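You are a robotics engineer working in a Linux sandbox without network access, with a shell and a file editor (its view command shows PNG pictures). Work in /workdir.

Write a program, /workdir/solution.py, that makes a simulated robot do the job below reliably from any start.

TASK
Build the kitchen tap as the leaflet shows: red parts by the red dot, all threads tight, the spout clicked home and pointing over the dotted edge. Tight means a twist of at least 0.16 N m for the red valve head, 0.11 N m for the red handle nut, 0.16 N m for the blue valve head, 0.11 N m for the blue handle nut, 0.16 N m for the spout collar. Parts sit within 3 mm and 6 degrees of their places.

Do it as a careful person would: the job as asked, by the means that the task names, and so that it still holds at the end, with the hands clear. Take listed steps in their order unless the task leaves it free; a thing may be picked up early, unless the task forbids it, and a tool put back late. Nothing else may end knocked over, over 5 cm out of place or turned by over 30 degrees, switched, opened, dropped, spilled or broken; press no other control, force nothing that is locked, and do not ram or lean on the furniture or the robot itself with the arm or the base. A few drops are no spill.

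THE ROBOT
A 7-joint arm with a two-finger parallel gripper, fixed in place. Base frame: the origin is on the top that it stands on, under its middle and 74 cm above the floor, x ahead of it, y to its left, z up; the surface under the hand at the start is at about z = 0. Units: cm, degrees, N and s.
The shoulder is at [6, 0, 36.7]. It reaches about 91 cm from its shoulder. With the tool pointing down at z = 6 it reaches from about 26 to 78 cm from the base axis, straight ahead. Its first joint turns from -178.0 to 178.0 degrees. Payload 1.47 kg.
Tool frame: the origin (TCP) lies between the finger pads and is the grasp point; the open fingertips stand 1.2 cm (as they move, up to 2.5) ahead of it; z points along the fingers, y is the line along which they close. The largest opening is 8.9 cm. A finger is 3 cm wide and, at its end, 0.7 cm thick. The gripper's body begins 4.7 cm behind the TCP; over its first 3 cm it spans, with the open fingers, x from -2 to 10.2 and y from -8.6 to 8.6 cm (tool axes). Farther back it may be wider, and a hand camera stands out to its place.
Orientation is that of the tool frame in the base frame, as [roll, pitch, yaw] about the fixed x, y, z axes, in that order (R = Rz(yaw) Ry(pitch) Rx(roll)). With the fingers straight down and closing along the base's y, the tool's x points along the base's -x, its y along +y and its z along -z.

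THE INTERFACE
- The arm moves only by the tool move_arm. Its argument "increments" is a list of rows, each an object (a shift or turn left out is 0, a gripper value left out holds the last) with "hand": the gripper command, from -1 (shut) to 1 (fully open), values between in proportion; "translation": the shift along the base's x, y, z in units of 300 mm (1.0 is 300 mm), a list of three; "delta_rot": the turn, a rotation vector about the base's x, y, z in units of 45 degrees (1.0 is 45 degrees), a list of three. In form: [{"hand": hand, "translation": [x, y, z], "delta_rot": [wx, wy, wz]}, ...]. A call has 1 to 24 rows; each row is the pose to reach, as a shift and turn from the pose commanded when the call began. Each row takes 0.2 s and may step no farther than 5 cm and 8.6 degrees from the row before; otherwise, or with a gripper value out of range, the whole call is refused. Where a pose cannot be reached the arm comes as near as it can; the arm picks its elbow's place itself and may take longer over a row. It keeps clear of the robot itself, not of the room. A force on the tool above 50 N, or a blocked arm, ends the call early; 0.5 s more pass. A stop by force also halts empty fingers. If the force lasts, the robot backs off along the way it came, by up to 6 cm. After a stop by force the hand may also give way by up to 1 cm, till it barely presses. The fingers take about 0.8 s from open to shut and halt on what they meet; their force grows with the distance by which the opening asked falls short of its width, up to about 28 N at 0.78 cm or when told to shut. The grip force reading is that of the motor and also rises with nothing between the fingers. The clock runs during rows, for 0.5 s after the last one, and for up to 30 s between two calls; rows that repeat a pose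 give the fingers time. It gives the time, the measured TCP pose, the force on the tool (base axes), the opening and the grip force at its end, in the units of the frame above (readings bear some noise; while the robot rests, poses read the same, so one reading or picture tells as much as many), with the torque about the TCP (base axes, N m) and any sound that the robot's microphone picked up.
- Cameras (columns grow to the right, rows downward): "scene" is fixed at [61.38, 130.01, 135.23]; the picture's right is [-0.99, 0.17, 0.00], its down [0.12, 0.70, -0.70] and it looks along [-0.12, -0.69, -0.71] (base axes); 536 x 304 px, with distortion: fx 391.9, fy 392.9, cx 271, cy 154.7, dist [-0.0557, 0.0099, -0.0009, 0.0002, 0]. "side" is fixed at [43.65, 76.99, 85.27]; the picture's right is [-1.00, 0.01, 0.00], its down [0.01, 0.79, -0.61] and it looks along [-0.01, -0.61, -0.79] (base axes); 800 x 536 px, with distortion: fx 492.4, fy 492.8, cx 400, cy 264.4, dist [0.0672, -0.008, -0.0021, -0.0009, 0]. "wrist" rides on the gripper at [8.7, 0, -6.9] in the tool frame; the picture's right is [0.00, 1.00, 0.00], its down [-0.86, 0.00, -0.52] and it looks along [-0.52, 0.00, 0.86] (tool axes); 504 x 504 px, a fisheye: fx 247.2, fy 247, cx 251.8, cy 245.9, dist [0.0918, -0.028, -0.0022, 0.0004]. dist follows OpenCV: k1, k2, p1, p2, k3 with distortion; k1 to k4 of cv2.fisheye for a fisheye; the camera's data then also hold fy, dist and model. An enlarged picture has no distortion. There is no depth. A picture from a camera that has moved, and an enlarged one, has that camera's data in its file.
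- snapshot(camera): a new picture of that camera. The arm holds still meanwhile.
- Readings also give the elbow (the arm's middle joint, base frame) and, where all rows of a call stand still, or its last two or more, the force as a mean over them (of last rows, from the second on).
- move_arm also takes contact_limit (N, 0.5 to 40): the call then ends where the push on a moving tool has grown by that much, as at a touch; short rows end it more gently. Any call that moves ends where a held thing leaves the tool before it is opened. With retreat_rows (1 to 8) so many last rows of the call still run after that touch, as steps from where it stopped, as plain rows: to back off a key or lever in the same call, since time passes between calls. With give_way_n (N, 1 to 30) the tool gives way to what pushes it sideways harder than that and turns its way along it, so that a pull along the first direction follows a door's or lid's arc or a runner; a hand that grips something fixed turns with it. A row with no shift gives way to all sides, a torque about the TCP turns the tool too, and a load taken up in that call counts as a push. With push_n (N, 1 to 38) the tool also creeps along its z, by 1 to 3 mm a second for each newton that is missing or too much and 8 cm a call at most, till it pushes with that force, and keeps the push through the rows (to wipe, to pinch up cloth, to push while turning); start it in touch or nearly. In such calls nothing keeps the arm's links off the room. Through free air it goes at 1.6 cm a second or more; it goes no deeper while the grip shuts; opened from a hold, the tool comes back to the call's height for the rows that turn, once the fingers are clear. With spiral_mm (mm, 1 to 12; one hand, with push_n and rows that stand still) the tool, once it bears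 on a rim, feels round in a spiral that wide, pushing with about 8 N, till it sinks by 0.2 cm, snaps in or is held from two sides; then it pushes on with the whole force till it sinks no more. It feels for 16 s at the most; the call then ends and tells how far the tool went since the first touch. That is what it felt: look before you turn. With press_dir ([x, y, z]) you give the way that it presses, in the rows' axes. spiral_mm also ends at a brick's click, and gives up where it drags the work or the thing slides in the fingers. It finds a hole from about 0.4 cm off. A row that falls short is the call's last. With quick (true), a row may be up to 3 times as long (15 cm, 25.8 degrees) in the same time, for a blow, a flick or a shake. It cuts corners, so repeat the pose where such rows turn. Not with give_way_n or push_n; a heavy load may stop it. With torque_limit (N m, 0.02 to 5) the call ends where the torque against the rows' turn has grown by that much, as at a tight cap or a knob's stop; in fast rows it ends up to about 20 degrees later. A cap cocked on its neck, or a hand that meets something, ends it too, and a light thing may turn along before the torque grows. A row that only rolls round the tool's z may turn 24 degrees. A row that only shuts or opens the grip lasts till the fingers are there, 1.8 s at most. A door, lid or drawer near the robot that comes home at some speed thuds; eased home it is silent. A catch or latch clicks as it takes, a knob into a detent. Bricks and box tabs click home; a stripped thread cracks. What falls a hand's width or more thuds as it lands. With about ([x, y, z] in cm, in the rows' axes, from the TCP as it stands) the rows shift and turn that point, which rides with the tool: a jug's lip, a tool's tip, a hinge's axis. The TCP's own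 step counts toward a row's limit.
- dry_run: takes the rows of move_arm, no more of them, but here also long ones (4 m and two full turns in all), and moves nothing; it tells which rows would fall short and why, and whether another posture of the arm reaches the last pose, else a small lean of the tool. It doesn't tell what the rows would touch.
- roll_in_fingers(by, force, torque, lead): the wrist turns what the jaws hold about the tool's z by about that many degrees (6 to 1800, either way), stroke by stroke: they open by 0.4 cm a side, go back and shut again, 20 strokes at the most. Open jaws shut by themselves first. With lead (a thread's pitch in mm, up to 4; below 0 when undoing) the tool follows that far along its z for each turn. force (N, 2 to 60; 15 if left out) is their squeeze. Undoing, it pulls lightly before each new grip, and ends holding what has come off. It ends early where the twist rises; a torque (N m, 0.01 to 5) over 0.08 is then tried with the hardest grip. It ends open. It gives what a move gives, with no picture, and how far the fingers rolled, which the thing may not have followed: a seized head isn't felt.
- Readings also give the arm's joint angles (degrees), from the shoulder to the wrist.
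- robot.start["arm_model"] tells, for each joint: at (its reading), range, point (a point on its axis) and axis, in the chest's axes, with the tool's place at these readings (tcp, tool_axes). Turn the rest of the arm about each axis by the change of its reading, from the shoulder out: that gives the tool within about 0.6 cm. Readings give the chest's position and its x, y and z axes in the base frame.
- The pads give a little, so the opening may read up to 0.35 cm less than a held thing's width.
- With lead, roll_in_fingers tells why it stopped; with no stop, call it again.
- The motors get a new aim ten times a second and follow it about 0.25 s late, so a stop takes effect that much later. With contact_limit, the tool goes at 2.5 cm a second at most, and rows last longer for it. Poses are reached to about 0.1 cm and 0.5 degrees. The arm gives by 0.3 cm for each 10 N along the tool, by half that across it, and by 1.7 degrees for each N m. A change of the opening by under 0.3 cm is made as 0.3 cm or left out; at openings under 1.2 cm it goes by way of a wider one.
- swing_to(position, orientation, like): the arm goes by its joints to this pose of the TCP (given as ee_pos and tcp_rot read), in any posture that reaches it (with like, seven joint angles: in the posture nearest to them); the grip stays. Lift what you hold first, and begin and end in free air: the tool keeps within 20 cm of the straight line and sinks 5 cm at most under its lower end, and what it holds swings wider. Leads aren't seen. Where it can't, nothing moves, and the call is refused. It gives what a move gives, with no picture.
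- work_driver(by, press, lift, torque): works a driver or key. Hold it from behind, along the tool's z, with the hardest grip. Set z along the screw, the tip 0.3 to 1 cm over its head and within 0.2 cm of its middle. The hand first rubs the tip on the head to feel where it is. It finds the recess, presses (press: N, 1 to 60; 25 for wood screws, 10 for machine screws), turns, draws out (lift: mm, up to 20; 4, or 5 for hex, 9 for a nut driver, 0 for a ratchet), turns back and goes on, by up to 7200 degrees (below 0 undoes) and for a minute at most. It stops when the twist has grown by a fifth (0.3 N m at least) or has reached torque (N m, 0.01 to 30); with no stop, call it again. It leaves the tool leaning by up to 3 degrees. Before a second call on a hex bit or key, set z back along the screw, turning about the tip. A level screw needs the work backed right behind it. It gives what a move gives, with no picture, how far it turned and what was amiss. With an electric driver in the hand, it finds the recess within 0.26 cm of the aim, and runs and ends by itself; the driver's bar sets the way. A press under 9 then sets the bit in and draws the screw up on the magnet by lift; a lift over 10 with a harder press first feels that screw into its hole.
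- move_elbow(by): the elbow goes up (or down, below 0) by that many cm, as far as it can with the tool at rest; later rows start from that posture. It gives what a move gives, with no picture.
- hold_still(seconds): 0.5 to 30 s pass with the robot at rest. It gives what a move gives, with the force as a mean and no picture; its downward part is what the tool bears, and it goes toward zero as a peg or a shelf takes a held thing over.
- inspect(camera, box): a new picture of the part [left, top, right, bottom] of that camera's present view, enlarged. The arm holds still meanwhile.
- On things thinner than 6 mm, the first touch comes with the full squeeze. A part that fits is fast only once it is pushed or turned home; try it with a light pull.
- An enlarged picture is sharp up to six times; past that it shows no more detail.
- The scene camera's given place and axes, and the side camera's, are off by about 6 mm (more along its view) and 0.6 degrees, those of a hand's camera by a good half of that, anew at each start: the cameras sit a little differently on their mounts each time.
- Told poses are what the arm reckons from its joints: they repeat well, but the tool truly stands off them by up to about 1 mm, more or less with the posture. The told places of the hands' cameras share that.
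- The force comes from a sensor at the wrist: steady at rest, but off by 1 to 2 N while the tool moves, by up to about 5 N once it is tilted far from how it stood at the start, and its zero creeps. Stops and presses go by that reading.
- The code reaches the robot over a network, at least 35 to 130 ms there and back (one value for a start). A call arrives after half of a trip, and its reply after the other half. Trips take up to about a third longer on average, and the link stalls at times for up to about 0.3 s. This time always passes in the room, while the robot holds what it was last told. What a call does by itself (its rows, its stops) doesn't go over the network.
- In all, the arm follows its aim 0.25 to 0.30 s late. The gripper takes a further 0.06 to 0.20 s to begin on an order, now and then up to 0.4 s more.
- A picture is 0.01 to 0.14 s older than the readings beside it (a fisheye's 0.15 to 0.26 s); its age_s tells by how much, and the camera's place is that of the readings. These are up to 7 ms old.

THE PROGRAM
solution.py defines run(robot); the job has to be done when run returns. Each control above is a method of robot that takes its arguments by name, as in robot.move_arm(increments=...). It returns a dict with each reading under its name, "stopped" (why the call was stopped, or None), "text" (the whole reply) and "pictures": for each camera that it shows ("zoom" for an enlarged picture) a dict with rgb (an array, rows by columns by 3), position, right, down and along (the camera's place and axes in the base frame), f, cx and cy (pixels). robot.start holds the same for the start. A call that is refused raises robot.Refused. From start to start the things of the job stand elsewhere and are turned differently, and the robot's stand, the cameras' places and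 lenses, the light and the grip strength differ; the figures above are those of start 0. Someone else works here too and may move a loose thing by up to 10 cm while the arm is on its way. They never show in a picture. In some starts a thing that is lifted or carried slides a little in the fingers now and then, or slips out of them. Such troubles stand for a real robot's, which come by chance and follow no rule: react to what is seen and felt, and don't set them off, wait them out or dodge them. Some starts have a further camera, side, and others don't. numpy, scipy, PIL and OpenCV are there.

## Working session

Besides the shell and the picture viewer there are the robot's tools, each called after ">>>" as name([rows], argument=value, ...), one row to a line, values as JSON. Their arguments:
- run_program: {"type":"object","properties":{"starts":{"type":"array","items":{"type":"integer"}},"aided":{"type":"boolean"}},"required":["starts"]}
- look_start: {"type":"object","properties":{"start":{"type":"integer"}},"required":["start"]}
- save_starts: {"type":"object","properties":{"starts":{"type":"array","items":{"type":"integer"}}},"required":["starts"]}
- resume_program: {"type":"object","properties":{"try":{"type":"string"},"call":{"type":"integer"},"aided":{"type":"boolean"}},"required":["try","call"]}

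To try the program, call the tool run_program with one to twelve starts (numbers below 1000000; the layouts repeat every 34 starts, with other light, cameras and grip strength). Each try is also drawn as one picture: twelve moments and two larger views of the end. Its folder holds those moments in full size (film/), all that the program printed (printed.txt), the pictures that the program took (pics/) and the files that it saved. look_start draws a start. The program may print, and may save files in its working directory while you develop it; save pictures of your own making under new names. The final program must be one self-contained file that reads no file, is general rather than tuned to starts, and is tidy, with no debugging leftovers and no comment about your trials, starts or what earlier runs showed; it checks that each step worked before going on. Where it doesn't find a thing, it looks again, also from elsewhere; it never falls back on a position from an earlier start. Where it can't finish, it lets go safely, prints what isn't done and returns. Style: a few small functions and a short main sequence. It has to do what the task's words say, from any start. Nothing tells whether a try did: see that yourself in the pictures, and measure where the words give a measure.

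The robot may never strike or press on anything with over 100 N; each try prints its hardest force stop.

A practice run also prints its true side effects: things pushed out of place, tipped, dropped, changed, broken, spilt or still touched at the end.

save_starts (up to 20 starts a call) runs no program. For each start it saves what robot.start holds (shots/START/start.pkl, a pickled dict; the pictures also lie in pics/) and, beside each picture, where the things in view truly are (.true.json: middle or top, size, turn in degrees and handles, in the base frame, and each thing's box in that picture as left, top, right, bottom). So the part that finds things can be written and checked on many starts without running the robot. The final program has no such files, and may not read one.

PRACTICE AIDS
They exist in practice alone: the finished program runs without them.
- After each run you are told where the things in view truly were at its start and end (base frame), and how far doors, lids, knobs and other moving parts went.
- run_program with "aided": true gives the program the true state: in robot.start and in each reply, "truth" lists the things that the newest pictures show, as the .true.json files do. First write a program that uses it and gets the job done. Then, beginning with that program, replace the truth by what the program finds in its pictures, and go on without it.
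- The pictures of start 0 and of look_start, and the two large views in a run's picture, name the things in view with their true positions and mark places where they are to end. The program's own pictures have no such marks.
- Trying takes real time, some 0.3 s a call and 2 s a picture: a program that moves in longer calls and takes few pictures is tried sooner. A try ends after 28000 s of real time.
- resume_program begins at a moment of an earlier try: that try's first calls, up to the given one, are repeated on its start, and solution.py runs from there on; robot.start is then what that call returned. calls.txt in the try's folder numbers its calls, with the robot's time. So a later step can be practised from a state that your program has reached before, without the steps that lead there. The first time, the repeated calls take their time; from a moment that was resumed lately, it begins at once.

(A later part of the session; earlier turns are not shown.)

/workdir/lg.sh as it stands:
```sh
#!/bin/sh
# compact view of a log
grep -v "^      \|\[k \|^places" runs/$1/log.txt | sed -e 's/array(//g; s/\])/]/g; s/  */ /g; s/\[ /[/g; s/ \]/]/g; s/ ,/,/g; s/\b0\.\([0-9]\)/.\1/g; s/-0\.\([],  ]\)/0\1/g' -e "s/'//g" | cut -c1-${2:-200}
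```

```bash
cd /workdir; cat src/p6*; sed -n 1,421p src/p4*
```

```text
# ---------------------------------------------------------------- looking round

STATIONS = np.array([(-52, 6, 0), (-40, 21, 0), (-36, -5, 0), (-19, 3, 0), (0, 0, 0), (19, 3, 0), (36, -5, 0),
                     (38, 24, 0), (52, 6, 0)])


def measure_tap(arm, tap):
    """Fits the tap, and how the camera truly sits on the hand, to close pictures from many sides.

    Also tells how well nearly all of the pictures bear that out.
    """
    decks, sockets, bench = [], [], Bench(tap)
    arm.rise(*polar(tap)[:2], 0, STAND)
    for over, twist, lean, distance in ((MIDDLE, 0, 0, 25), (BLUE_SIDE, -85, 15, 24), (RED_SIDE, -60, -10, 14),
                                        (MIDDLE, 0, -10, 13), (BLUE_SIDE, 60, -10, 14), (RED_SIDE, 85, 15, 24)):
        pose = turn(Z, polar(bench.socket(over))[1] + twist) @ turn(Y, lean) @ DOWN
        eye = place_of(bench.socket(over)) + Z * MOUTH - pose[:3, :3] @ [-0.35, 0, 0.94] * distance
        pose = shift(eye - place_of(pose @ arm.camera)) @ pose
        way = arm.way_to(pose, bench.obstacles())
        if way is not None:
            arm.travel(pose, bench.obstacles(), way)
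            arm.settle()
            decks.append(arm.look(place_of(tap) + Z * DECK, 15))
            tops = [place_of(bench.socket(side)) + Z * SHOULDER for side in SIDES]
            sockets += [arm.look(top, 4.5) for top in tops if angle_between(top - eye, axis_of(pose @ arm.camera)) < 55]
    if len(decks) < 4:
        raise Trouble("the tap cannot be seen from all sides")
    tap, _ = fit(SHAPES["deck"], tap, decks, (2, 1.5, 1, 0.7, 0.4, 0.2, 0.15), ON_TABLE, True)
    for view in sockets:
        view.pose = view.told @ inverse(decks[0].told) @ decks[0].pose
    tap, _ = fit(SHAPES["sockets"], tap, sockets, (0.2, 0.15, 0.1, 0.06, 0.04, 0.04), ON_TABLE, True)
    score = np.nanpercentile([agreement(view, SHAPES["sockets"], tap) for view in sockets], 30)
    say('tap', place_of(tap), heading(tap[:3, 0]), score, len(decks), len(sockets), 'mount', place_of(inverse(sockets[0].told) @ sockets[0].pose), turn_between(np.eye(4), inverse(sockets[0].told) @ sockets[0].pose))  #D
    import pickle; pickle.dump([[dict(pose=v.told, f=v.f, centre=v.centre, pixel=v.pixel, jpg=cv2.imencode('.png', v.rgb)[1], clear=np.packbits(v.clear)) for v in vs] for vs in (decks, sockets)] + [tap], open('cal.pkl', 'wb'))  #D
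    return tap, inverse(sockets[0].told) @ sockets[0].pose, score


def find_tap(arm):
    for reach, bearing in itertools.product((38, 55, 30), (0, 35, -35, 70, -70, 110, -110)):
        try:
            arm.rise(reach, bearing, 0, STAND)
            tap, score = tap_in(arm.look(place_of(arm.pose) * FLAT, 26))
            say('tap seen', score)  #D
            if score > 0.28:
                tap, mount, score = measure_tap(arm, tap)
                if score > 0.25:
                    arm.mount = mount
                    return tap
        except Trouble as trouble:
            print("Looking on for the tap:", trouble)
    raise Trouble("the tap's body is nowhere to be seen")


def overview(arm, bench, targets):
    """Pictures of the targets (place and radius) from a row of viewpoints, which differ from one time to the next."""
    along, across, twist = ((0, 3, 0), (8, 14, 25), (-8, -4, -25))[bench.surveys % 3]
    bench.surveys += 1
    stations = carry(bench.tap, STATIONS + [along, across, 0])
    stations = stations[np.argsort(heading(stations - FOOT) * -np.sign(polar(arm.pose)[1] or 1))]
    views = []
    for station in stations:
        arm.rise(norm(station - FOOT) + 2, heading(station - FOOT), twist, bench.obstacles())
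        views += [arm.look(place, radius) for place, radius in targets if arm.sees(arm.pose, place, 50)]
    return views


def find_spout(arm, bench, views):
    """Finds the spout and makes sure of it from close by; tells whether it did."""
    for spout in bench.spout_sightings(views):
        say('spout', spout and spout.score)  #D
        if spout and spout.score > 0.2:
            bench.loose.append(spout)
            try:
                examine(arm, bench, spout)
            except Trouble:
                bench.loose.remove(spout)
            if spout in bench.loose:
                return True
    return False


def survey(arm, bench):
    """Looks over the whole table and lists the loose parts anew."""
    tiles = [(place, 18) for place in carry(bench.tap, grid([-40, -14, 14, 40], [-4, 22], [0]))]
    sides = [(place, 21) for place in carry(bench.tap, grid([-32, 32, 0][:2 + ("spout" in bench.strays)], [5], [10]))]
    arm.prepare_fingers(WIDEST, bench.obstacles())
    for _ in range(3):
        views = overview(arm, bench, tiles + ([] if bench.named("spout") else sides))
        keep_views(views, bench)  #D
        if (bench.boards or bench.add_fixtures(views)) and (bench.named("spout") or find_spout(arm, bench, views)):
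            return bench.list_parts(views)
    raise Lost("the boards, the leaflet and the spout are not all to be seen")


def viewpoints(arm, target, distance, slant, obstacles):
    """Handy poses with a free view of the target from about this distance and slant, the best first."""
    reach, bearing = polar(shift(target))[:2]
    rows = grid(reach + np.arange(-20, 13, 4), bearing + np.degrees(np.arange(-12, 13, 4) / max(reach, 25)),
                target[2] + distance + np.array([-9, -5, 0, 6]), [0], [-15, 0, 15], [-80, -40, 0, 40, 80])
    poses = from_polar(rows[rows[:, 0] > 10])
    rays = place_of(poses @ arm.camera) - target
    cost = effort(poses) + ((norm(rays) - distance) / 4) ** 2 + ((angle_between(rays, Z) - slant) / 15) ** 2
    cost += abs(polar(poses)[:, 5]) / 60
    order = np.argsort(np.where(arm.sees(poses, target, 35), cost, np.inf))[:500]
    poses, rays = poses[order[cost[order] < 30]], rays[order[cost[order] < 30]]
    sight = distances(obstacles, target + unit(rays)[:, None] * np.arange(4, 26)[:, None]).min(1) > 1.2
    clear = (gaps(obstacles, poses, swept_balls()).min(1) > 1.5) & arm.sees(poses, target, 35)
    return [*poses[clear & sight], *poses[clear & ~sight]]


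def close_views(arm, bench, thing, count=2):
    """Pictures of a thing from different sides; the spout's bow must show in them."""
    thing.tries += 1
    target, radius = place_of(thing.pose), 5.5
    if thing.name == "spout":
        target, radius = carry(thing.pose, np.array([[4, 0, -2 if thing.stands else -4]]))[0], 12
    if arm.is_wound():
        arm.rise(*polar(shift(target))[:2], 0, bench.obstacles())
    arm.prepare_fingers(WIDEST, bench.obstacles())
    views, tried, slant = [], [], (38, 20, 28)[(bench.surveys + thing.tries) % 3]
    for pose in viewpoints(arm, target, 14 + radius, slant, bench.obstacles(thing)):
        ray = place_of(pose @ arm.camera) - target
        if len(views) == count or len(tried) > 12:
            break
        if (gaps(thing.obstacles(), pose, swept_balls()).min() > 1.5
                and (thing.name != "spout" or abs(unit(ray) @ thing.pose[:3, 1]) > 0.33)
                and all(angle_between(ray, view.eye - target) > 35 for view in views)
                and all(norm(place_of(pose - other)) > 5 for other in tried)):
            tried.append(pose)
            way = arm.way_to(pose, bench.obstacles())
            if way is not None:
                arm.travel(pose, bench.obstacles(), way)
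                views.append(arm.look(target, radius))
    if len(views) < 2:
        arm.rise(*polar(shift(target))[:2], 0, bench.obstacles())
        raise Trouble(f"the {thing.name} cannot be seen from close by")
    return views


def bed(bench, thing, views):
    """Takes a nearly upright part to stand flat on its floor, if the pictures bear that out."""
    shape, pose = SHAPES[thing.name], aligned(thing.pose, Z)
    pose[2, 3] = bench.floor_heights(place_of(pose)[None])[0] - shape.foot
    if thing.name != "spout" and tilt_of(thing.pose) < 30 and abs(pose[2, 3] - thing.pose[2, 3]) < 0.7:
        pose, score = fit(shape, pose, views, (0.15, 0.08, 0.05), (1, 1, 0.02, 0.001, 0.001, 10))
        say('  bedded', tilt_of(thing.pose), place_of(pose - thing.pose), thing.score, score)  #D
        thing.pose = pose if score > 0.75 * thing.score or pose[2, 3] > thing.pose[2, 3] else thing.pose


def confirms(seen, thing):
    """Whether what is seen is much what was clearly seen there before."""
    return (seen.name == thing.name and thing.score > 0.3 and norm(place_of(seen.pose - thing.pose)) < 0.8
            and angle_between(axis_of(seen.pose), axis_of(thing.pose)) < 10)


def examine(arm, bench, thing):
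    """Looks closely at where a thing is thought to be, and notes what is there. Gives the pictures."""
    views = close_views(arm, bench, thing)
    if thing.name == "spout" and thing.stands:
        either_end = place_of(thing.pose) + np.outer([0, 10], thing.pose[:3, 0] * FLAT)
        found = [spout_at(end, 1.5, views) for end in either_end]
    elif thing.name == "spout":
        found = [spout_near(bench, thing.pose, views, 0.6)]
    else:
        found = bench.recognise(place_of(thing.pose), views)
    best = max(found, key=evidence, default=None)
    beside = [seen for seen in found if seen.name == thing.name != best.name and not bench.clash(seen, best)]
    best = max((seen for seen in beside if seen.score > 0.25), key=evidence, default=best)
    say('  examined', thing.name, local(bench.tap, place_of(thing.pose)), [(t.name, round(t.score, 2), int(tilt_of(t.pose)), round(norm(place_of(t.pose - thing.pose)), 2)) for t in found])  #D
    keep(views, best or thing)  #D
    bench.doubtful = [guess for guess in bench.doubtful if norm(place_of(guess.pose - thing.pose)) > 2]
    if best is None or best.score < (0.32 if lies_on_tap(best) else 0.15 if confirms(best, thing) else 0.25):
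        bench.loose.remove(thing)
    else:
        thing.name, thing.pose, thing.score = best.name, best.pose, best.score
        bed(bench, thing, views)
        bench.note(thing)
    return views


def candidates(bench, name):
    """What may be a part of this name: what is listed as one, above all on the tap, then a few doubtful guesses."""
    yield from sorted(bench.named(name), key=lambda thing: (thing.tries - 3 * lies_on_tap(thing), -thing.score))
    for _ in range(3):
        for guess in [guess for guess in bench.doubtful if guess.name == name][:1]:
            bench.loose += [guess] if guess not in bench.loose else []
            yield guess


def find(arm, bench, name):
    """A loose part of this name, with close pictures of it. Looks over the table again if need be."""
    for attempt in range(5):
        if attempt:
            print(f"Looking for the {name} again")
            bench.strays |= {name} if attempt > 1 else set()
            survey(arm, bench)
        for thing in candidates(bench, name):
            views = examine(arm, bench, thing) if thing in bench.loose else None
            if thing in bench.named(name):
                return thing, views
    raise Lost(f"the {name} is nowhere to be seen")


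# ---------------------------------------------------------------- finding things

MAP_CELL, MAP_SIZE = 0.25, 560
ON_TABLE = (2, 2, 0.001, 0.001, 0.001, 5)


def top_view(view, image, frame):
    """The picture as a map of the frame's x-y plane, and which cells of the map it shows."""
    plane = inverse(view.pose) @ frame @ shift(-FLAT * MAP_CELL * MAP_SIZE / 2)
    lens = np.array([[view.f, 0, view.centre[0]], [0, view.f, view.centre[1]], [0, 0, 1]])
    matrix = lens @ (plane[:3, [0, 1, 3]] * [MAP_CELL, MAP_CELL, 1])
    image, shown = (cv2.warpPerspective(source, matrix, (MAP_SIZE, MAP_SIZE), flags=cv2.WARP_INVERSE_MAP | 1)
                    for source in (image, cv2.erode(np.float32(view.clear), np.ones((9, 9)))))
    cells = np.arange(MAP_SIZE)
    ahead = matrix[2, 0] * cells + matrix[2, 1] * cells[:, None] + matrix[2, 2] > 0
    return image, (shown > 0.99) & ahead


def mosaic(views, measure, frame):
    """The mean of a measure of the pictures, as a map; nearer views count for more."""
    total, count = np.zeros((2, MAP_SIZE, MAP_SIZE), np.float32)
    for view in views:
        image, shown = top_view(view, measure(view), frame)
        total, count = total + image * shown / view.pixel, count + shown / view.pixel
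    return np.float32(total / np.maximum(count, 1e-6))


def peaks(values, apart, count, least=0.0):
    """The places of a map's highest peaks."""
    size = 2 * int(apart / MAP_CELL) + 1
    rows, columns = np.nonzero((values == cv2.dilate(values, np.ones((size, size)))) & (values > least))
    best = np.argsort(-values[rows, columns])[:count]
    return np.column_stack([(np.column_stack([columns[best], rows[best]]) - MAP_SIZE / 2) * MAP_CELL, best * 0])


def cell_of(place):
    return tuple(np.clip(np.round(place[..., 1::-1] / MAP_CELL + MAP_SIZE / 2), 0, MAP_SIZE - 1).astype(int).T)


def table_cells(step):
    """Places all over the part of the table where things may lie, in the tap's frame."""
    return grid(np.arange(-56, 56, step), np.arange(-24, 44, step), [0])


def tints(view):
    logs = view.logs()
    return logs[..., 0] - logs[..., 1], logs[..., 1] - logs[..., 2]


def darker_wood(view):
    warm, yellow = tints(view)
    return np.clip((warm - 0.7 * yellow + 0.06) / 0.16, 0, 1) * np.clip(warm / 0.1 - 1, 0, 1)


def paper(view):
    warm, yellow = tints(view)
    return np.clip((0.6 - abs(warm + yellow)) / 0.4, 0, 1.3) * np.clip(view.logs()[..., 1] - 3.5, 0, 1)


def blue_cloth(view):
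    return colours(view.logs())[BLUE]


def unrest(view):
    """High where edges run in all directions, which wood grain and shadows do not."""
    down, right = np.gradient(np.log(blur(np.float32(view.rgb), 0.1 / view.pixel) + 50), axis=(0, 1))
    xx, yy, xy = ((a * b).sum(-1) for a, b in ((right, right), (down, down), (right, down)))
    scale = 1 / (xx + yy + (0.7 * view.pixel) ** 2)
    xx, yy, xy = (blur(product * scale, 0.8 / view.pixel) for product in (xx, yy, xy))
    return np.sqrt(np.maximum(xx + yy - np.hypot(xx - yy, 2 * xy), 0))


def tap_in(view):
    """The body's pose by its red and its blue dot, and how well it fits."""
    frame = shift([*view.eye[:2], DECK])
    logs, shown = top_view(view, view.logs(), frame)
    warm, yellow = logs[..., 0] - logs[..., 1], logs[..., 1] - logs[..., 2]
    shown = cv2.erode(np.uint8(shown), np.ones((9, 9)))
    reds, blues = (peaks((blur(tint, 1.5) - blur(tint, 5)) * shown, 2, 12, 0.01) + [*view.eye[:2], 0]
                   for tint in (warm - 0.5 * yellow, -warm - yellow))
    results = [(None, 0)]
    for red, blue in itertools.product(reds, blues):
        if abs(norm(red - blue) - 2 * DOT[0]) < 1.2:
            pose = shift((red + blue) / 2) @ turn(Z, heading(red - blue)) @ shift(-Y * DOT[1])
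            pose, score = fit(SHAPES["deck"], pose, [view], (0.8, 0.4, 0.2), ON_TABLE)
            results.append((pose, score * view.shows(carry(pose, SHAPES["deck"].edges[:, :3])).mean()))
    return max(results, key=lambda result: result[1])


def patches(values, frame, half, count):
< truncated lines 296-373 >
...out_in(views, boards):
    """The spout, standing in its block on one of the boards."""
    stems = []
    for board, offset in itertools.product(boards, grid(*[np.arange(-12, 13, 3)] * 2, [-SHAPES["spout"].foot])):
        pose = board @ shift(offset)
        near = views_of(place_of(pose) + np.outer([-9, -4, 1, 6], Z), views, 4)
        stems += [(*search(SHAPES["stem"], pose[None], disc(2.1, 0.15), near, 1)[0], near)] if len(near) > 1 else []
    found = [spout_at(place_of(pose), 0.75, near) for pose, _, near in sorted(stems, key=lambda stem: -stem[1])[:16]]
    return max(found, key=lambda thing: thing.score, default=None)


def spout_at(place, reach, views):
    """The spout, standing with its bow at about this place; its weight makes it lean a little towards its outlet."""
    spin, lean = grid(np.arange(0, 360, 3), [0, 2]).T
    found = search(SHAPES["spout"], shift(place) @ turn(Z, spin) @ turn(Y, lean), disc(reach, 0.15), views, 2)
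    fits = [fit(SHAPES["spout"], pose, views, (0.5, 0.3, 0.15, 0.08, 0.05), (1, 1, 0.1, 2, 2, 10)) for pose, _ in found]
    return Thing("spout", *max(fits, key=lambda result: result[1]))


def streaks(view):
    """High where the picture is full of fine edges, as along a chrome tube."""
    slope = norm(norm(np.stack(np.gradient(view.logs(), axis=(0, 1)), -1)))
    return np.float32(saturate(slope * 0.02 / view.pixel))


def spout_guesses(views, frame):
    """The few likeliest poses of the spout on its side in the frame's x-y plane, by its shape in a map."""
    values, found, guesses = mosaic(views, streaks, frame), [], []
    cells = grid(*[np.arange(-70, 71) * MAP_CELL] * 2, [0]).reshape(141, 141, 3).swapaxes(0, 1)
    on_table = np.zeros_like(values)
    on_table[cell_of(table_cells(MAP_CELL) * 0.85)] = 1
    for face, bearing in itertools.product((90, -90), range(0, 360, 6)):
        pose = turn(Z, bearing) @ turn(X, face) @ shift(-X * 5)
        apart = distances(Thing("spout", pose).obstacles(), cells)
        on, beside = apart == 0, (apart > 0.6) & (apart < 2)
        scores = cv2.filter2D(values, -1, np.float32(on / on.sum() - beside / beside.sum())) * on_table
        found += [(scores[cell_of(place)], frame @ shift(place) @ pose) for place in peaks(scores, 10, 2)]
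    for _, pose in sorted(found, key=lambda result: -result[0]):
        if len(guesses) < 5 and all(norm(carry(pose - other, SPOUT_MARKS)).max() > 3.5 for other in guesses):
            guesses.append(pose)
    return guesses


def spout_lying(bench, views):
    """The spout, fallen on its side or propped up on something."""
    near = [(pose, views_of(carry(pose, SPOUT_MARKS), views))
            for height in (1.5, 3, 5) for pose in spout_guesses(views, bench.tap @ shift(Z * height))]
    found = [spout_near(bench, pose, some, 1) for pose, some in near if len(some) > 1]
    return max(found, key=lambda thing: thing.score, default=None)


def spout_near(bench, pose, views, doubt):
    """The spout, resting on what is under it about as given; the doubt is 1 if its tilt is unknown."""
    middle, shape, tube = shift([3, 0, -2]), SHAPES["bare spout"], place_of(on_axis("spout", np.arange(0.5, 31, 2)))
    fits = [(pose, 0)]
    for share in (doubt, doubt / 2, doubt / 4):
        spins = grid(*[np.linspace(-1, 1, count) * most for count, most in ((13, 24), (5, 6), (9, 24))])
        poses = fits[0][0] @ middle @ turn(spins * share) @ inverse(middle)
        points = carry(poses, tube).reshape(-1, 3)
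        sunk = (bench.floor_heights(points) + 0.85 - points[:, 2]).reshape(len(poses), -1).max(1)
        found = search(shape, shift(np.outer(sunk, Z)) @ poses, disc(0.3 + 1.3 * share, 0.15), views, 5)
        fits += [fit(shape, guess, views, (0.25, 0.15, 0.08, 0.05), (0.5, 0.5, 0.04, 0.5, 0.5, 3))
                 for guess, _ in found]
        fits.sort(key=lambda result: -result[1])
    return Thing("spout", *fits[0])


def spout_in_hand(views, pose):
    """How the spout has swung between the fingers, by the two thin dark seals at its foot, and how clear they are."""
    swing, sway = grid(np.arange(-14, 14, 0.1), np.arange(-2.4, 2.5, 0.15)).T
    pivot, scores = shift(Z * 1.5), []
    poses = pivot @ turn(unit(np.cross(Y, axis_of(pose))), sway) @ turn(Y, swing) @ inverse(pivot) @ pose
    for view in views:
        arc = turn(Z, heading(local(pose, view.eye)) + np.arange(-60, 61, 6))[:, :3, 0] * 0.85
        arcs = [carry(poses, arc + Z * (LOWER_SEAL + 0.3 * k)) for k in range(4)]
        lower, between, upper, over = (view.sample(points).mean(-1) for points in arcs)
        scores.append(saturate(np.array([np.minimum(between, over) - upper, between - lower])).mean(-1).min(0))
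    scores = np.sort(scores, 0)[:-1].mean(0)
    return poses[scores.argmax()], scores.max()


POLE = np.array([-10, 17, 0])
STAND = [box(shift([-0.5, 4.25, 8.5]), (13.7, 17.45, 1.5)), box(shift([-0.5, 4.25, 5]), (13.2, 13, 5)),
         cylinder(shift(X * 6), 7, 10, 40), cylinder(shift(POLE), 5, 10, 100)]


class Bench:
    """What is known of the table: the tap, the fixtures round it, and the parts."""

    def __init__(self, tap):
        self.tap, self.boards, self.rails = tap, [], []
        self.holder, self.block = None, None  # how the spout stands in its block, and the block
        self.loose, self.doubtful, self.fitted = [], [], []
        self.strays = set()  # the names of parts that may have fallen, and may lean anywhere
        self.floors = [box(tap @ shift([0, 1.14, DECK / 2]), (13.5, 6, DECK / 2))]
        self.fixtures, self.surveys = list(STAND), 0
        self.put_down, self.blocked = [], []  # where parts were set down, and poses of the tool at which grips failed
        for side in (BLUE_SIDE, MIDDLE, RED_SIDE):
            self.fixtures += [cylinder(self.socket(side), 1.45, DECK, 7), cylinder(self.socket(side), 1.15, 7, MOUTH)]

    def socket(self, side):
        return self.tap @ shift(X * side * SOCKET_PITCH)

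    def seat(self, name, side):
        return self.socket(side) @ shift(Z * (KINDS[name].seat - SHAPES[name].foot)) @ turn(Z, 90)

    def obstacles(self, without=None):
        things = [thing for thing in self.loose + self.fitted if thing is not without]
        return self.floors + self.rails + self.fixtures + obstacles_of(things)

    def wanted(self):
        """How many of each part are not yet on the tap."""
        if any(t.pose[2, 3] < 0 for t in self.fitted): return collections.Counter([n for n, _ in LEAFLET[len(self.fitted):]] + [t.name for t in self.fitted if t.pose[2, 3] < 0])  #D
        return collections.Counter(name for name, _ in LEAFLET[len(self.fitted):])

    def floor_heights(self, points):
        heights = np.zeros(len(points))
        for pose, half, _ in self.floors + self.rails:
            over = (abs(local(pose, points)) < half)[:, :2].all(1)
            heights[over] = np.maximum(heights[over], pose[2, 3] + half[2])
        return heights

    def restings(self, name, place):
        """The poses that a part may have over this place."""
        kind, floors = KINDS[name], set(self.floor_heights(place + disc(3.5, 0.5)).round(1))
        floors |= {2.0} if BOARD[2] in floors and not self.rails else set()
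        poses = [resting(name, floors, kind.tilts)]
        if name in self.strays:
            perches = {floor + rise for floor in floors for rise in (0, 0.6, 1.2)}
            poses += [resting(name, perches, range(0, 90 if name == "gasket" else 181, 15))]
            if any(norm((place - place_of(self.socket(side)))[:2]) < 2.5 for side in SIDES):
                poses += [resting(name, np.arange(kind.seat, kind.entry + 0.4, 0.4), (0, 12, 24, 36))]
        return shift(place * FLAT) @ np.concatenate(poses)

    def clash(self, thing, other):
        """Whether two things cannot both be there; a stray may lean on another part or hang over it."""
        apart = norm(place_of(thing.pose - other.pose))
        twins = thing.kind is other.kind and apart < 0.7 * thing.kind.bulk[0][0]
        if apart > 7 or twins:
            return twins
        strays = [(a, b) for a, b in ((thing, other), (other, thing)) if a.name in self.strays and a not in self.fitted]
        if strays:
            return all(pierces(a, b.obstacles()) for a, b in strays)
        return overlaps(thing, other.obstacles()) or overlaps(other, thing.obstacles())

    def has_room(self, thing):
        collides = pierces if thing.name in self.strays else overlaps
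        return not (collides(thing, self.fixtures) or any(self.clash(thing, other) for other in self.fitted))

    def recognise(self, place, views, reach=2.2):
        """Which of the missing parts may lie at about this place."""
        guesses = []
        for name in sorted(self.wanted().keys() - {"spout"}):
            count = 40 if name in self.strays else 2
            found = search(SHAPES[name], self.restings(name, place), disc(reach, 0.16), views, count)
            guesses += itertools.islice(filter(self.has_room, (Thing(name, *guess) for guess in found)), 2)
        things = []
        for guess in sorted(guesses, key=lambda guess: -evidence(guess, 0.3))[:4]:
            if guess.score > 0.42:
                thing = Thing(guess.name, *refine(SHAPES[guess.name], guess.pose, views, 0.5, 8))
                things += [thing] if abs(lowest_of(thing) - lowest_of(guess)) < 0.6 and self.has_room(thing) else []
        return things

    def add_fixtures(self, views):
        """Finds the boards and the leaflet; tells whether all are there."""
        level = self.tap @ shift(Z * BOARD[2])
        boards = [fit(SHAPES["board"], pose, views, (0.4, 0.2, 0.1), ON_TABLE)[0]
                  for pose in patches(mosaic(views, darker_wood, level), level, BOARD[:2], 2)]
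        feet = [foot for foot in patches(mosaic(views, paper, self.tap), self.tap, (21, 1.25), 5)
                if local(self.tap, place_of(foot))[1] < 0]
        sheets = [fit(SHAPES["leaflet"], foot @ shift(Y * 1.25), views, (1, 0.5, 0.25, 0.1), ON_TABLE) for foot in feet]
        say('sheets', [(place_of(inverse(self.tap) @ p)[:2], round(s, 2)) for p, s in sheets])  #D
        sheet, score = max(sheets, key=lambda result: result[1], default=(None, 0))
        if score < 0.18 or len(boards) < 2:
            return False
        wall = self.tap @ shift([0, local(self.tap, place_of(sheet))[1] - 30, 50])
        self.boards = boards
        self.floors += [box(board @ shift(-Z * BOARD[2] / 2), BOARD * [1, 1, 0.5], 1.5) for board in boards]
        self.fixtures += [box(sheet @ LEAFLET_LEAN @ shift([0, -1, 15]), (21.5, 1.5, 15.5)), box(wall, (100, 10, 50)),
                          box(sheet @ shift([0, -10, 2]), (21.5, 8, 2)), box(sheet @ shift([0, -14, 8]), (21.5, 4, 8))]
        return True

    def spout_sightings(self, views):
        """Where the spout may be: in its block or, if it may have fallen, in its socket or on its side."""
        yield spout_in(views, self.boards)
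        if "spout" in self.strays:
            seat = place_of(self.seat("spout", MIDDLE))
            near = views_of(seat + np.outer([-4, 1, 6], Z), views, 4)
            yield spout_at(seat, 0.3, near) if len(near) > 1 else None
            yield spout_lying(self, views)

    def note_block(self, spout):
        foot = carry(spout.pose, Z[None] * -11.8)[0]
        frame = shift(foot * FLAT) @ turn(Z, heading(spout.pose[:3, 0]))
        self.fixtures = [fixture for fixture in self.fixtures if fixture is not self.block]
        self.holder, self.block = shift(Z * (foot[2] + 11.8)) @ frame, box(frame @ shift(Z * 3), (2.3, 2.3, 1.7))
        self.fixtures.append(self.block)

    def named(self, name):
        return [thing for thing in self.loose if thing.name == name]

    def find_rails(self):
        """Gaskets that lie above a board lie on a rail along it."""
        rails = []
        for board in self.boards:
            places = [local(board, place_of(thing.pose)) for thing in self.named("gasket")]
            across = [place[1] for place in places if (abs(place[:2]) < BOARD[:2]).all() and place[2] > 0.5]
            rails += [box(board @ shift([0, np.median(across), 0.4]), (11.7, 0.55, 0.4))] if across else []
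        return rails

    def restless_places(self, views):
        """Places where something may lie, the likeliest first; a stray may also lie on the tap."""
        level = self.tap @ shift(Z * 1.5)
        interest = mosaic(views, unrest, level) * (blur(mosaic(views, blue_cloth, level), 10) < 0.25)
        cells = table_cells(0.5)
        places = carry(level, cells[np.argsort(-interest[cell_of(cells)])[:len(cells) // 2]])
        places = places[(distances(self.fixtures, places) > 0.7) & (distances(self.fixtures, places + Z * 6) > 0)]
        deck = carry(self.tap, grid(np.arange(-12, 13, 3), [-3, 0, 3, 6], [DECK]))
        return np.vstack([deck, places]) if self.strays & self.wanted().keys() else places

    def list_parts(self, views):
        """Works through the restless places till all parts are surely found."""
        places, guesses, sure = self.restless_places(views), [], []
        spout, on_deck = self.named("spout"), (places[:, 2] > 3).sum()
        for count in range(-on_deck, 80):
            if len(places) == 0 or (len(sure) == self.wanted().total() and count > 2 * len(sure) + 4):
                break
            near = views_of(places[0] + disc(2.5, 2.5), views)
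            guesses += self.recognise(places[0], near) if len(near) > 1 else []
            self.loose = spout + self.likeliest(guesses)
            sure = [thing for thing in self.loose if evidence(thing) > 0.24]
            places = places[(norm(places - places[0]) > 2.3) & (distances(obstacles_of(sure), places) > 0.8)]
        self.rails = self.rails or self.find_rails()
        self.doubtful = [guess for guess in sorted(guesses, key=lambda guess: -evidence(guess))
                         if evidence(guess) > 0.05 and not any(self.clash(guess, thing) for thing in sure)]
        say('places', count, [(t.name, local(self.tap, place_of(t.pose)).round(1).tolist(), int(tilt_of(t.pose)), round(t.score, 2)) for t in self.loose])  #D

    def likeliest(self, guesses):
        """The best of the guesses that go together, no more of a kind than the leaflet has."""
        wanted, chosen = self.wanted(), []
        for guess in sorted(guesses, key=lambda guess: -evidence(guess)):
            if wanted[guess.name] > 0 and evidence(guess) > 0.1 and not any(self.clash(guess, t) for t in chosen):
                wanted[guess.name] -= 1
                chosen.append(guess)
        return chosen

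    def note(self, thing):
        """Lists a thing, and strikes out what cannot be there as well."""
        self.loose = [other for other in self.loose
                      if other is not thing and (other.name == "spout" or not self.clash(thing, other))] + [thing]
        if thing.name == "spout" and thing.stands and norm(place_of(thing.pose - self.tap)[:2]) > 3:
            self.note_block(thing)
```

```bash
cd /workdir; for s in 238 248 252; do echo == $s; ./lg.sh 036_start$s 170 | tail -28; done
```

```text
== 238
 socket seen [-.03 -.01 0.] .51
 peck [0. 0.] height 7.2 off [.07 .02] F [-1.9 .2 7.3]
 felt gasket 7.08 off [.17 0] open 2.69
== collar 0 clock 700.6 real 1132
 examined collar [-29.34 -9.64 .91] [(collar, .61, 0, .1), (collar, .18, 17, .36), (handle, .22, 1, .34), (handle, .14, 14, .54)]
 bedded .47 [-.01 0. 0] .61 .61
 last look [22.88 -36.24 .99] moved [0. 0. .01] .58 .59 hold [0. 0. 1.71] tool [39.97 -65.03 2.71 .11 -.19 5.04] True
 gripped 3.67 26.9 off [.02 -.03 -.02] F [-.6 -.2 .2]
 in hand ([0., .05, -.02], [0, 0, 0], .64) ([0., .05, -.02], [0, 0, 0], .64) 
 peck [0. 0.] height 8.21 off [.01 0.] F [-2.7 .2 5.7]
 rolled -.62 5.49 [-.2 -.4 0.] [-20.2, 154.7] fingers rolled: 1060.0 strokes: 7
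 rolled -.79 5.4 [0. 0. -.2] [-6.8, 2.3] fingers rolled: 257.0 strokes: 4 stopped: the twist at the wrist rose to the torque asked for
 felt collar 7.42 off [.02 -.01] open .0
== blue head -1 clock 855.0 real 1284
 examined blue head [19.49 10.09 2.2] [(blue head, .46, 106, .12), (blue head, .31, 102, .26), (red head, .25, 105, .11)]
 last look [43.55 12.29 2.32] moved [0 .02 .01] .45 .49 hold [-1.76 0. -.81] tool [39.31 17.78 4.23 -18.06 30.97 34.44] False
 gripped 3.19 27.0 off [.1 .02 .03] F [-.1 -.4 .2]
 in hand ([-.04, .02, -.07], [0., 1., 0.], .54) ([-.08, .02, -.03], [0., 1., 0.], .54) 
 set down [-.02 -.1 -.05] at [20.61 9.58 4.6] 6.29
 examined blue head [20.61 9.58 4.6] [(blue head, .54, 0, .31), (red head, .19, 0, .31), (shroud, .2, 94, 2.37)]
 bedded .37 [0. 0 0.] .54 .51
 last look [44.46 12.9 4.5] moved [-.04 .01 .01] .48 .59 hold [0 0. .33] tool [40.57 18.55 4.83 .08 .4 -3.55] True
 gripped 3.11 27.2 off [.01 -.01 -.01] F [-.1 -.4 0.]
DROP blue head [-3.3 -.48 15.74]
TROUBLE the arm did not get there [-7.8, -11.5, -14.8, 161.2, -5.8, 29.7, 3.7]
 examined blue head [9.93 .08 4.05] []
 examined blue head [4.75 -2.38 2.68] []
 swing from [-53. -19.3 42.4 122.2 13.2 72.8 -11.4] to [-116.27 -22.84 0. 130.37 0. 72.47 25.] room 5.08 14.43
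== 248
DROP shroud [6. -1.74 22.5]
 felt shroud 5.5 off [-.04 .04] open 1.52
TROUBLE the shroud has come off the tap [-135.5, -31.0, -3.6, 136.2, -1.8, 75.0, -22.9]
 examined shroud [.13 -.63 4.54] [(shroud, .22, 4, 2.48), (shroud, .22, 4, 2.48)]
 swing from [-98.2 26.5 137.8 126.4 -18.2 75. 56.3] to [41.76 2.91 0. 105. 0. 72.09 0.] room 4.82 11.58
 examined shroud [2.67 -10.3 2.26] []
 examined shroud [8.56 -3.07 3.31] [(shroud, .19, 165, 2.56), (shroud, .14, 166, 2.33)]
 examined shroud [-33.33 -23. 4.74] []
 swing from [32.4 -5.2 -21.5 113.6 -2.1 71.2 1.4] to [84.09 25. 0. 75.1 0. 79.9 25.] room -.56 -.48
 examined shroud [-12.14 -2.25 2.06] [(shroud, .22, 74, 1.59), (shroud, .22, 74, 1.64)]
 swing from [5.6 -21.4 28.6 126.5 10.4 73.2 70.6] to [49.17 -14.74 0. 123.49 0. 71.25 0.] room 15.5 15.71
 examined shroud [.43 -.02 7.06] []
 examined shroud [-1.25 -.5 4.33] [(shroud, .0, 33, 13.17), (shroud, .0, 21, 12.65)]
 examined shroud [8.77 -.76 4.02] [(shroud, .02, 13, 11.01)]
 examined shroud [-1.2 -1.04 4.6] [(shroud, .21, 2, 2.77), (shroud, .21, 2, 2.77)]
 swing from [15.5 -9.4 29.1 117. 4.6 71.1 -3.9] to [37.38 -30.47 0. 135.92 0. 74.55 0.] room 15.69 15.69
 examined shroud [-10.35 .58 2.12] [(shroud, .0, 32, 15.59), (shroud, .0, 25, 15.22), (handle, .09, 12, 2.09), (handle, .1, 10, 1.74)]
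 examined shroud [11.23 -3.4 2.23] [(shroud, .11, 15, 6.07), (shroud, .09, 14, 6.02)]
 examined shroud [2.62 -9.73 2.29] []
 examined shroud [-20.59 15.62 2.42] []
 examined shroud [2.66 -10.28 2.28] []
 examined shroud [.12 -1.01 4.67] [(shroud, .09, 28, 10.12), (shroud, .07, 44, 9.94)]
 examined shroud [.95 1.09 7.53] []
 examined shroud [-11.94 -2.12 1.74] [(shroud, .07, 138, 1.52), (shroud, .08, 99, .67)]
 swing from [16.4 -21.6 25.5 127.4 9.6 72.3 -8.5] to [48.34 -14.8 0. 123.54 0. 71.26 0.] room 18.86 19.27
 examined shroud [.02 -.44 6.89] [(shroud, .18, 8, 3.48), (shroud, .14, 8, 2.74)]
 examined shroud [2.95 -10.93 1.79] [(shroud, .17, 87, 1.02), (shroud, .18, 95, 2.37)]
 examined shroud [11.97 -2.27 2.96] [(shroud, .13, 94, 1.56), (shroud, .13, 90, 1.74)]
== 252
 last look [2.97 -21.52 2.05] moved [0. 0 .01] .36 .38 hold [0. 0. 1.97] tool [21.74 -98.02 4.01 .06 .3 23.01] True
 gripped 2.27 27.9 off [.03 -.03 0] F [-.1 0. .5]
DROP blue nut [-10.35 .63 22.01]
 felt blue nut 12.39 off [-.03 .01] open .0
TROUBLE the blue nut has come off the tap [33.4, -7.6, .4, 116.5, .2, 71.3, 24.8]
 examined blue nut [-14.59 12.52 3.72] []
 examined blue nut [-42.74 -12.85 2.48] []
 examined blue nut [-11.65 9.52 5.14] [(blue nut, .15, 178, 5.15), (blue nut, .15, 178, 5.15), (red nut, .18, 178, 5.15)]
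 examined blue nut [7.92 2.71 5.92] []
 examined blue nut [5.2 .14 6.5] []
 examined blue nut [-48.09 -12.55 .99] []
 examined blue nut [-36.96 -15.29 1.96] [(blue nut, .19, 34, .86), (blue nut, .16, 58, .99)]
 examined blue nut [-40.8 -13.53 1.28] []
 swing from [-59.2 7.4 -27.8 100.3 3.6 73.5 -2.6] to [-140. -31. 0. 136.28 0. 74.72 -25.] room 8.82 8.82
 examined blue nut [-36.98 -23.01 2.92] [(blue nut, .18, 59, 1.18), (blue nut, .18, 61, 1.19)]
 examined blue nut [-51.82 -18.36 .79] []
 examined blue nut [5.96 -1.53 6.18] []
 examined blue nut [-36.68 -15.19 2.79] [(blue nut, .12, 83, 1.28), (blue nut, .12, 117, 1.92)]
 swing from [-53.1 -3. -9.1 111.4 0. 71.8 .3] to [-118.56 -13.52 0. 122.36 0. 71.16 25.] room 2.61 2.61
 examined blue nut [-11.49 12.33 .61] [(blue nut, .18, 179, .2), (blue nut, .17, 179, .21), (red nut, .27, 179, .21), (red nut, .1, 104, .22)]
 examined blue nut [-42.56 -12.94 2.29] []
 swing from [-38.6 -9.4 -32.8 116.7 -5.4 71.3 4.4] to [-87.64 15.12 0. 89.41 0. 75.48 0.] room 6.41 9.02
 examined blue nut [-48.14 -12.54 .84] []
 examined blue nut [-37.27 -14.69 2.51] [(blue nut, .13, 29, .5), (blue nut, .11, 30, .82)]
 examined blue nut [5.05 .21 6.49] []
 examined blue nut [-41.69 -13.12 2.63] []
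 examined blue nut [-41.64 -4.27 .36] [(blue nut, .07, 156, .69), (blue nut, .05, 169, .38)]
 examined blue nut [-54.93 24.11 .48] []
```

```bash
cd /workdir; for s in 243 251 268 247; do echo == $s; ./lg.sh 036_start$s 190 | tail -32; done
```

```text
== 243
TROUBLE the fingers met something on their way to the handle [-46.9, 30.9, 17.9, 136.0, 61.3, 13.5, -130.0]
 examined handle [3.54 -12.33 .78] [(handle, .49, 1, .08), (handle, .49, 1, .08), (blue nut, .19, 168, .28), (red nut, .19, 168, .28)]
 bedded 1.1 [-.02 -.01 .03] .49 .52
 last look [44.54 -18.44 .77] moved [.03 0 .03] .5 .51 hold [-.16 .16 2.05] tool [42.63 -25.86 2.82 20.13 -9.38 -115.66] True
 met [-.01 -.01 .96] [.46 -.16 -.46] [-.2 -.8 2.1] [.14, .03, .05] stopped in row 14: the force on the tool changed by as much as was asked; the commanded pose now lies on the rows line, as 
TROUBLE the fingers met something on their way to the handle [-30.8, 29.9, 2.1, 134.4, 69.9, 20.3, 44.7]
 examined handle [3.54 -12.39 .77] [(handle, .51, 1, .04), (handle, .51, 1, .04), (blue nut, .23, 169, .24), (red nut, .23, 169, .24)]
 bedded 1.27 [-.01 .01 .01] .51 .5
 last look [44.51 -18.39 .74] moved [0 .02 -.02] .47 .48 hold [-.16 .16 2.04] tool [42.57 -25.81 2.77 20.07 -9.69 64.56] True
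 met [0. -.04 1.01] [.16 -.25 .27] [-.4 -.3 2.1] [.05, .08, .05] stopped in row 14: the force on the tool changed by as much as was asked; the commanded pose now lies on the rows line, as fa
TROUBLE the fingers met something on their way to the handle [-40.0, 30.2, 11.2, 135.2, 65.6, 16.4, -132.8]
 examined handle [3.56 -12.34 .74] [(handle, .39, 0, .09), (handle, .39, 0, .09), (blue nut, .19, 171, .07), (red nut, .19, 171, .07)]
 bedded .91 [-.01 -.02 -.02] .39 .39
 last look [44.51 -18.44 .8] moved [.01 -.01 0.] .46 .52 hold [-.15 .15 2.] tool [42.6 -25.84 2.8 19.96 -9.86 -116.23] True
 met [-.01 .01 1.] [.08 -.28 -.32] [-.3 -.3 1.7] [.09, .03, .04] stopped in row 14: the force on the tool changed by as much as was asked; the commanded pose now lies on the rows line, as fa
TROUBLE the fingers met something on their way to the handle [-12.6, 31.2, -16.3, 133.5, 79.0, 28.6, 40.9]
 examined handle [3.52 -12.37 .8] [(handle, .5, 4, .17), (handle, .5, 4, .17), (blue nut, .16, 171, .29), (red nut, .16, 171, .29)]
 bedded 4.37 [-.02 .02 .06] .5 .52
 last look [44.47 -18.25 .72] moved [-.11 .15 -.01] .22 .44 hold [-.17 .17 2.07] tool [42.47 -25.66 2.79 19.54 -9.69 63.69] True
 met [.03 .04 .85] [-.04 -.3 -.15] [0. -.8 1.9] [.09, .06, .05] stopped in row 15: the force on the tool changed by as much as was asked; the commanded pose now lies on the rows line, as far
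TROUBLE the fingers met something on their way to the handle [116.7, -34.5, -148.0, 139.4, 35.9, 5.9, -110.6]
 swing from [105. 16.8 -138.4 120.8 11.5 72.1 -76.1] to [-25.39 -9.85 0. 118.84 0. 71.01 0.] room 1.34 7.51
 examined handle [3.62 -12.21 .72] [(handle, .47, 178, .27), (handle, .47, 178, .27), (blue nut, .16, 174, .66), (red nut, .16, 174, .66)]
TROUBLE no room
 in the way None False 13
 drag handle [41.39 -25.69 4.28 24.93 -1.88 -14.31] [-7.07 -7.07 0.] touch [.13 -.07 -.2] [-2.3 -.3 9.2] 1.6
 dragged [-6.86 -7.22 -.22] [.4 -.9 7.9] None
 examined handle [-6.42 -12.73 .83] [(handle, .39, 177, .07), (handle, .39, 177, .07), (blue nut, .07, 169, .3), (red nut, .07, 169, .3)]
TROUBLE no room
 in the way None False 14
 drag handle [40.75 -38.95 4.14 0 0. -1.05] [-7.07 -7.07 0.] touch [.03 .03 -.08] [-2.8 1. 9.3] 1.6
 dragged [-3.62 -3.8 -.09] [-.3 -.4 1.8] stopped in row 18: the force on the tool changed by as much as was asked; the commanded pose now lies on the rows line, as far along as the tool got
== 251
 in hand ([-.03, .01, .06], [0, -1., 0], .42) ([-.2, .01, .26], [0, -15., 0], .27) 
 set down [.08 -.02 .03] at [21.02 -2.21 4.53] .19
 examined gasket [15.26 4.42 .19] [(gasket, .57, 0, .03), (gasket, .57, 0, .03), (collar, .19, 96, 1.74)]
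 bedded .3 [0 0 0] .57 .57
TROUBLE no room
 in the way blue head False 11
 examined blue head [21.02 -2.21 4.53] [(blue head, .34, 0, .16), (blue head, .17, 3, .83), (shroud, .18, 88, 2.55), (collar, .11, 26, 1.68)]
 bedded .67 [.05 -.02 -.17] .34 .39
 last look [67.72 18.76 4.5] moved [0. 0. -.02] .53 .52 hold [0 0. .33] tool [64.51 16.9 4.83 -.09 .03 -1.91] False
 gripped 2.76 27.8 off [-.03 -.02 .01] F [1.1 .4 .8]
 in hand ([-.05, .03, -.01], [0, -1., 0], .41) ([-.39, .02, .35], [0., 1., 0], .28) 
 set down [-.01 -.01 .06] at [23.95 -2.09 4.55] .25
 examined gasket [15.25 4.44 .17] [(gasket, .53, 1, .02), (gasket, .53, 1, .02)]
 bedded 1.44 [.01 0 .02] .53 .56
TROUBLE no room
 in the way None False 12
TROUBLE the hand does not get at the gasket [20.9, 17.7, -1.0, 85.8, .5, 76.6, -.1]
 examined gasket [15.25 4.42 .18] [(gasket, .59, 0, .01), (gasket, .59, 0, .01)]
 bedded .46 [0 0. 0] .59 .58
TROUBLE no room
 in the way None False 13
TROUBLE the hand does not get at the gasket [18.9, 17.5, 1.6, 86.1, -.7, 76.2, .4]
 examined gasket [15.26 4.42 .18] [(gasket, .58, 0, .07), (gasket, .58, 0, .07), (collar, .18, 96, 1.79)]
 bedded .22 [0 0 -.01] .58 .57
TROUBLE no room
 in the way None False 14
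TROUBLE the hand does not get at the gasket [19.1, 18.0, 1.4, 85.3, -.6, 76.9, .3]
 examined gasket [15.3 4.45 .22] [(gasket, .45, 2, .13), (gasket, .45, 2, .13)]
 bedded 2.26 [.02 -.01 .06] .45 .57
TROUBLE no room
 in the way None False 15
TROUBLE the hand does not get at the gasket [18.8, 17.7, 1.6, 85.8, -.5, 76.4, .4]
== 268
 examined plunger [32.83 9.66 1.99] [(plunger, .41, 101, .29), (plunger, .4, 101, .29)]
 last look [22.31 62.77 1.81] moved [-.01 -.01 .01] .45 .5 hold [-2.17 0. .75] tool [63.7 75.38 3.79 -.92 .55 4.76] False
 gripped .6 26.0 off [-.04 .08 .03] F [.5 .1 .6]
 in hand ([-.06, -.02, -.06], [0, -1., 0], .36) ([-.09, -.02, .88], [0., 24., 0.], .33) 
 set down [.02 .05 -.04] at [29.82 6.68 2.01] 90.04
 examined plunger [29.82 6.68 2.01] [(plunger, .49, 101, .22), (plunger, .48, 101, .23)]
 last look [25.41 59.84 1.81] moved [-.01 0 0.] .55 .55 hold [-2.22 0. 1.15] tool [62.08 73.25 3.76 .42 .06 -58.99] False
 gripped .6 26.2 off [.02 -.03 -.01] F [.7 .2 .2]
 in hand ([-.05, -.04, -.02], [0, 0, 0], .33) ([.02, -.03, .86], [0, 27., 0], .38) 
 set down [.07 .05 -.04] at [32.82 6.63 2.01] 89.73
 examined plunger [32.82 6.63 2.01] [(plunger, .39, 98, .65), (plunger, .56, 101, .22)]
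 last look [25.48 62.78 1.83] moved [0 -.01 .01] .62 .62 hold [-2.13 0. .76] tool [64.87 73.47 3.76 .15 .19 -43.32] False
 gripped .6 25.8 off [-.02 .01 .02] F [.8 .4 .3]
 in hand ([-.04, -.05, -.02], [0, -1., 0], .31) ([.58, -.02, 1.08], [0, 28., -1.], .28) 
 set down [.03 -.04 -.03] at [26.73 6.66 2.03] 89.99
 examined plunger [26.73 6.66 2.03] [(plunger, .52, 101, .28), (plunger, .52, 101, .28)]
 last look [25.43 56.71 1.81] moved [-.02 .01 .04] .63 .66 hold [-2.08 0 .26] tool [59.57 71.62 3.79 .4 .17 -56.85] False
 gripped .6 25.9 off [.06 .05 -.02] F [.8 .2 .7]
 in hand ([-.03, -.02, .05], [0., 0., 0.], .44) ([.02, 0., .8], [0, 24., 0], .47) 
 set down [.03 .06 -.02] at [29.83 3.67 2.03] 89.88
 examined plunger [29.83 3.67 2.03] [(plunger, .5, 101, .27), (plunger, .5, 101, .27)]
 last look [28.44 59.76 1.8] moved [-.02 0 .02] .53 .52 hold [-2.26 0. 1.14] tool [63.26 70.74 3.79 .24 .68 -68.41] False
 gripped .6 25.6 off [-.04 0. -.02] F [.7 .4 .7]
 in hand ([-.02, -.01, .03], [0, 0., 0], .33) ([-.04, 0., .65], [0., 18., 0.], .47) SLID
 short None out of reach, approached as far as the arm can: row 4 (row 4: the arm is stretched; short by .4 cm and 4.0 degrees)
 short None out of reach, approached as far as the arm can: row 1 (row 1: the arm is stretched; short by .7 cm and 8.0 degrees)
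 short None out of reach, approached as far as the arm can: row 1 (row 1: the arm is stretched; short by .7 cm and 8.0 degrees)
 set down [-.24 -.25 -.42] at [32.52 3.94 1.63] 97.82
 short None out of reach, approached as far as the arm can: row 1 (row 1: the arm is stretched; short by .7 cm and .0 degrees)
 short None out of reach, approached as far as the arm can: row 2 (row 2: the arm is stretched; short by 1.3 cm and .0 degrees)
 dry [61.7, 84.5, 12.9, 23.7, 3.2, 86.5, 49.2] [55. 70. 38. 0 0. -55.] row 4, 5, 6, 7, 8, 9, 10 (row 4: the arm is stretched; short by 2.0 cm and .0 degrees; another posture of the arm reach
 dry [61.7, 84.5, 12.9, 23.7, 3.2, 86.5, 49.2] [55. 70. 38. 0 0. -55.] row 1, 2, 3, 4, 5, 6 (row 1: the arm is stretched; short by 7.3 cm and .0 degrees; another posture of the arm reaches t
== 247
 swing from [23.2 -23.2 -33. 127.1 -12.7 72.9 11.] to [-22.67 -30.12 0. 135.69 0. 74.43 0.] room 16.14 16.14
 examined spout [0. 0. 19.35] [(spout, .29, 2, .71), (spout, .29, 2, 10.66)]
 last look [35.27 -19.18 18.93] moved [-.08 0 .02] .02 .04 hold [2.13 0 5.28] tool [34.26 -30.41 24.32 22.86 7.41 -70.21] True
 gripped 1.77 21.0 off [-.03 0. .1] F [-1.2 1.5 -.6]
 spout in hand [2.64 -.09 -1.81] .16
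TROUBLE the spouts foot is not to be seen [-6.0, -16.0, -13.2, 134.4, 5.9, 80.1, 25.5]
 spout in hand [-3.66 .05 1.54] .12
TROUBLE the spouts foot is not to be seen [-19.1, -16.8, -19.9, 136.7, 13.5, 69.8, 56.3]
 spout in hand [-3.63 .32 1.52] .1
TROUBLE the spouts foot is not to be seen [-19.2, -16.8, -19.7, 136.7, 13.6, 69.8, 56.3]
 spout in hand [-3.69 .28 1.54] .11
TROUBLE the spouts foot is not to be seen [-19.3, -16.8, -19.7, 136.8, 13.6, 69.7, 56.2]
 spout in hand [-3.69 .32 1.54] .11
TROUBLE the spouts foot is not to be seen [-19.4, -16.8, -19.5, 136.7, 13.7, 69.8, 56.2]
 spout in hand [-3.15 0 1.38] .1
TROUBLE the spouts foot is not to be seen [-19.5, -16.7, -19.4, 136.7, 13.7, 69.8, 56.1]
 spout in hand [-3.13 .05 1.37] .09
TROUBLE the spouts foot is not to be seen [-19.6, -16.7, -19.3, 136.7, 13.7, 69.8, 56.1]
 spout in hand [-3.63 .28 1.52] .1
TROUBLE the spouts foot is not to be seen [-19.7, -16.8, -19.2, 136.7, 13.7, 69.8, 56.1]
 spout in hand [-3.63 .28 1.52] .1
TROUBLE the spouts foot is not to be seen [-19.8, -16.8, -19.2, 136.7, 13.7, 69.9, 56.1]
 spout in hand [-3.63 .32 1.52] .1
TROUBLE the spouts foot is not to be seen [-17.7, -17.0, -21.1, 136.8, 13.2, 69.7, 56.6]
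 spout in hand [-3.66 .09 1.54] .12
TROUBLE the spouts foot is not to be seen [-17.8, -16.9, -21.0, 136.8, 13.2, 69.6, 56.6]
 spout in hand [-3.69 .23 1.54] .12
TROUBLE the spouts foot is not to be seen [-18.0, -17.0, -20.8, 136.8, 13.2, 69.7, 56.6]
 spout in hand [-3.63 .28 1.52] .09
TROUBLE the spouts foot is not to be seen [-18.1, -16.9, -20.7, 136.7, 13.3, 69.7, 56.5]
 spout in hand [-3.66 .14 1.53] .12
 swing from [-18.7 -19.4 -9. 127.4 -3.2 71.7 73.8] to [-29.07 -19. 0. 127.23 0. 71.77 0.] room 11.65 13.24
```

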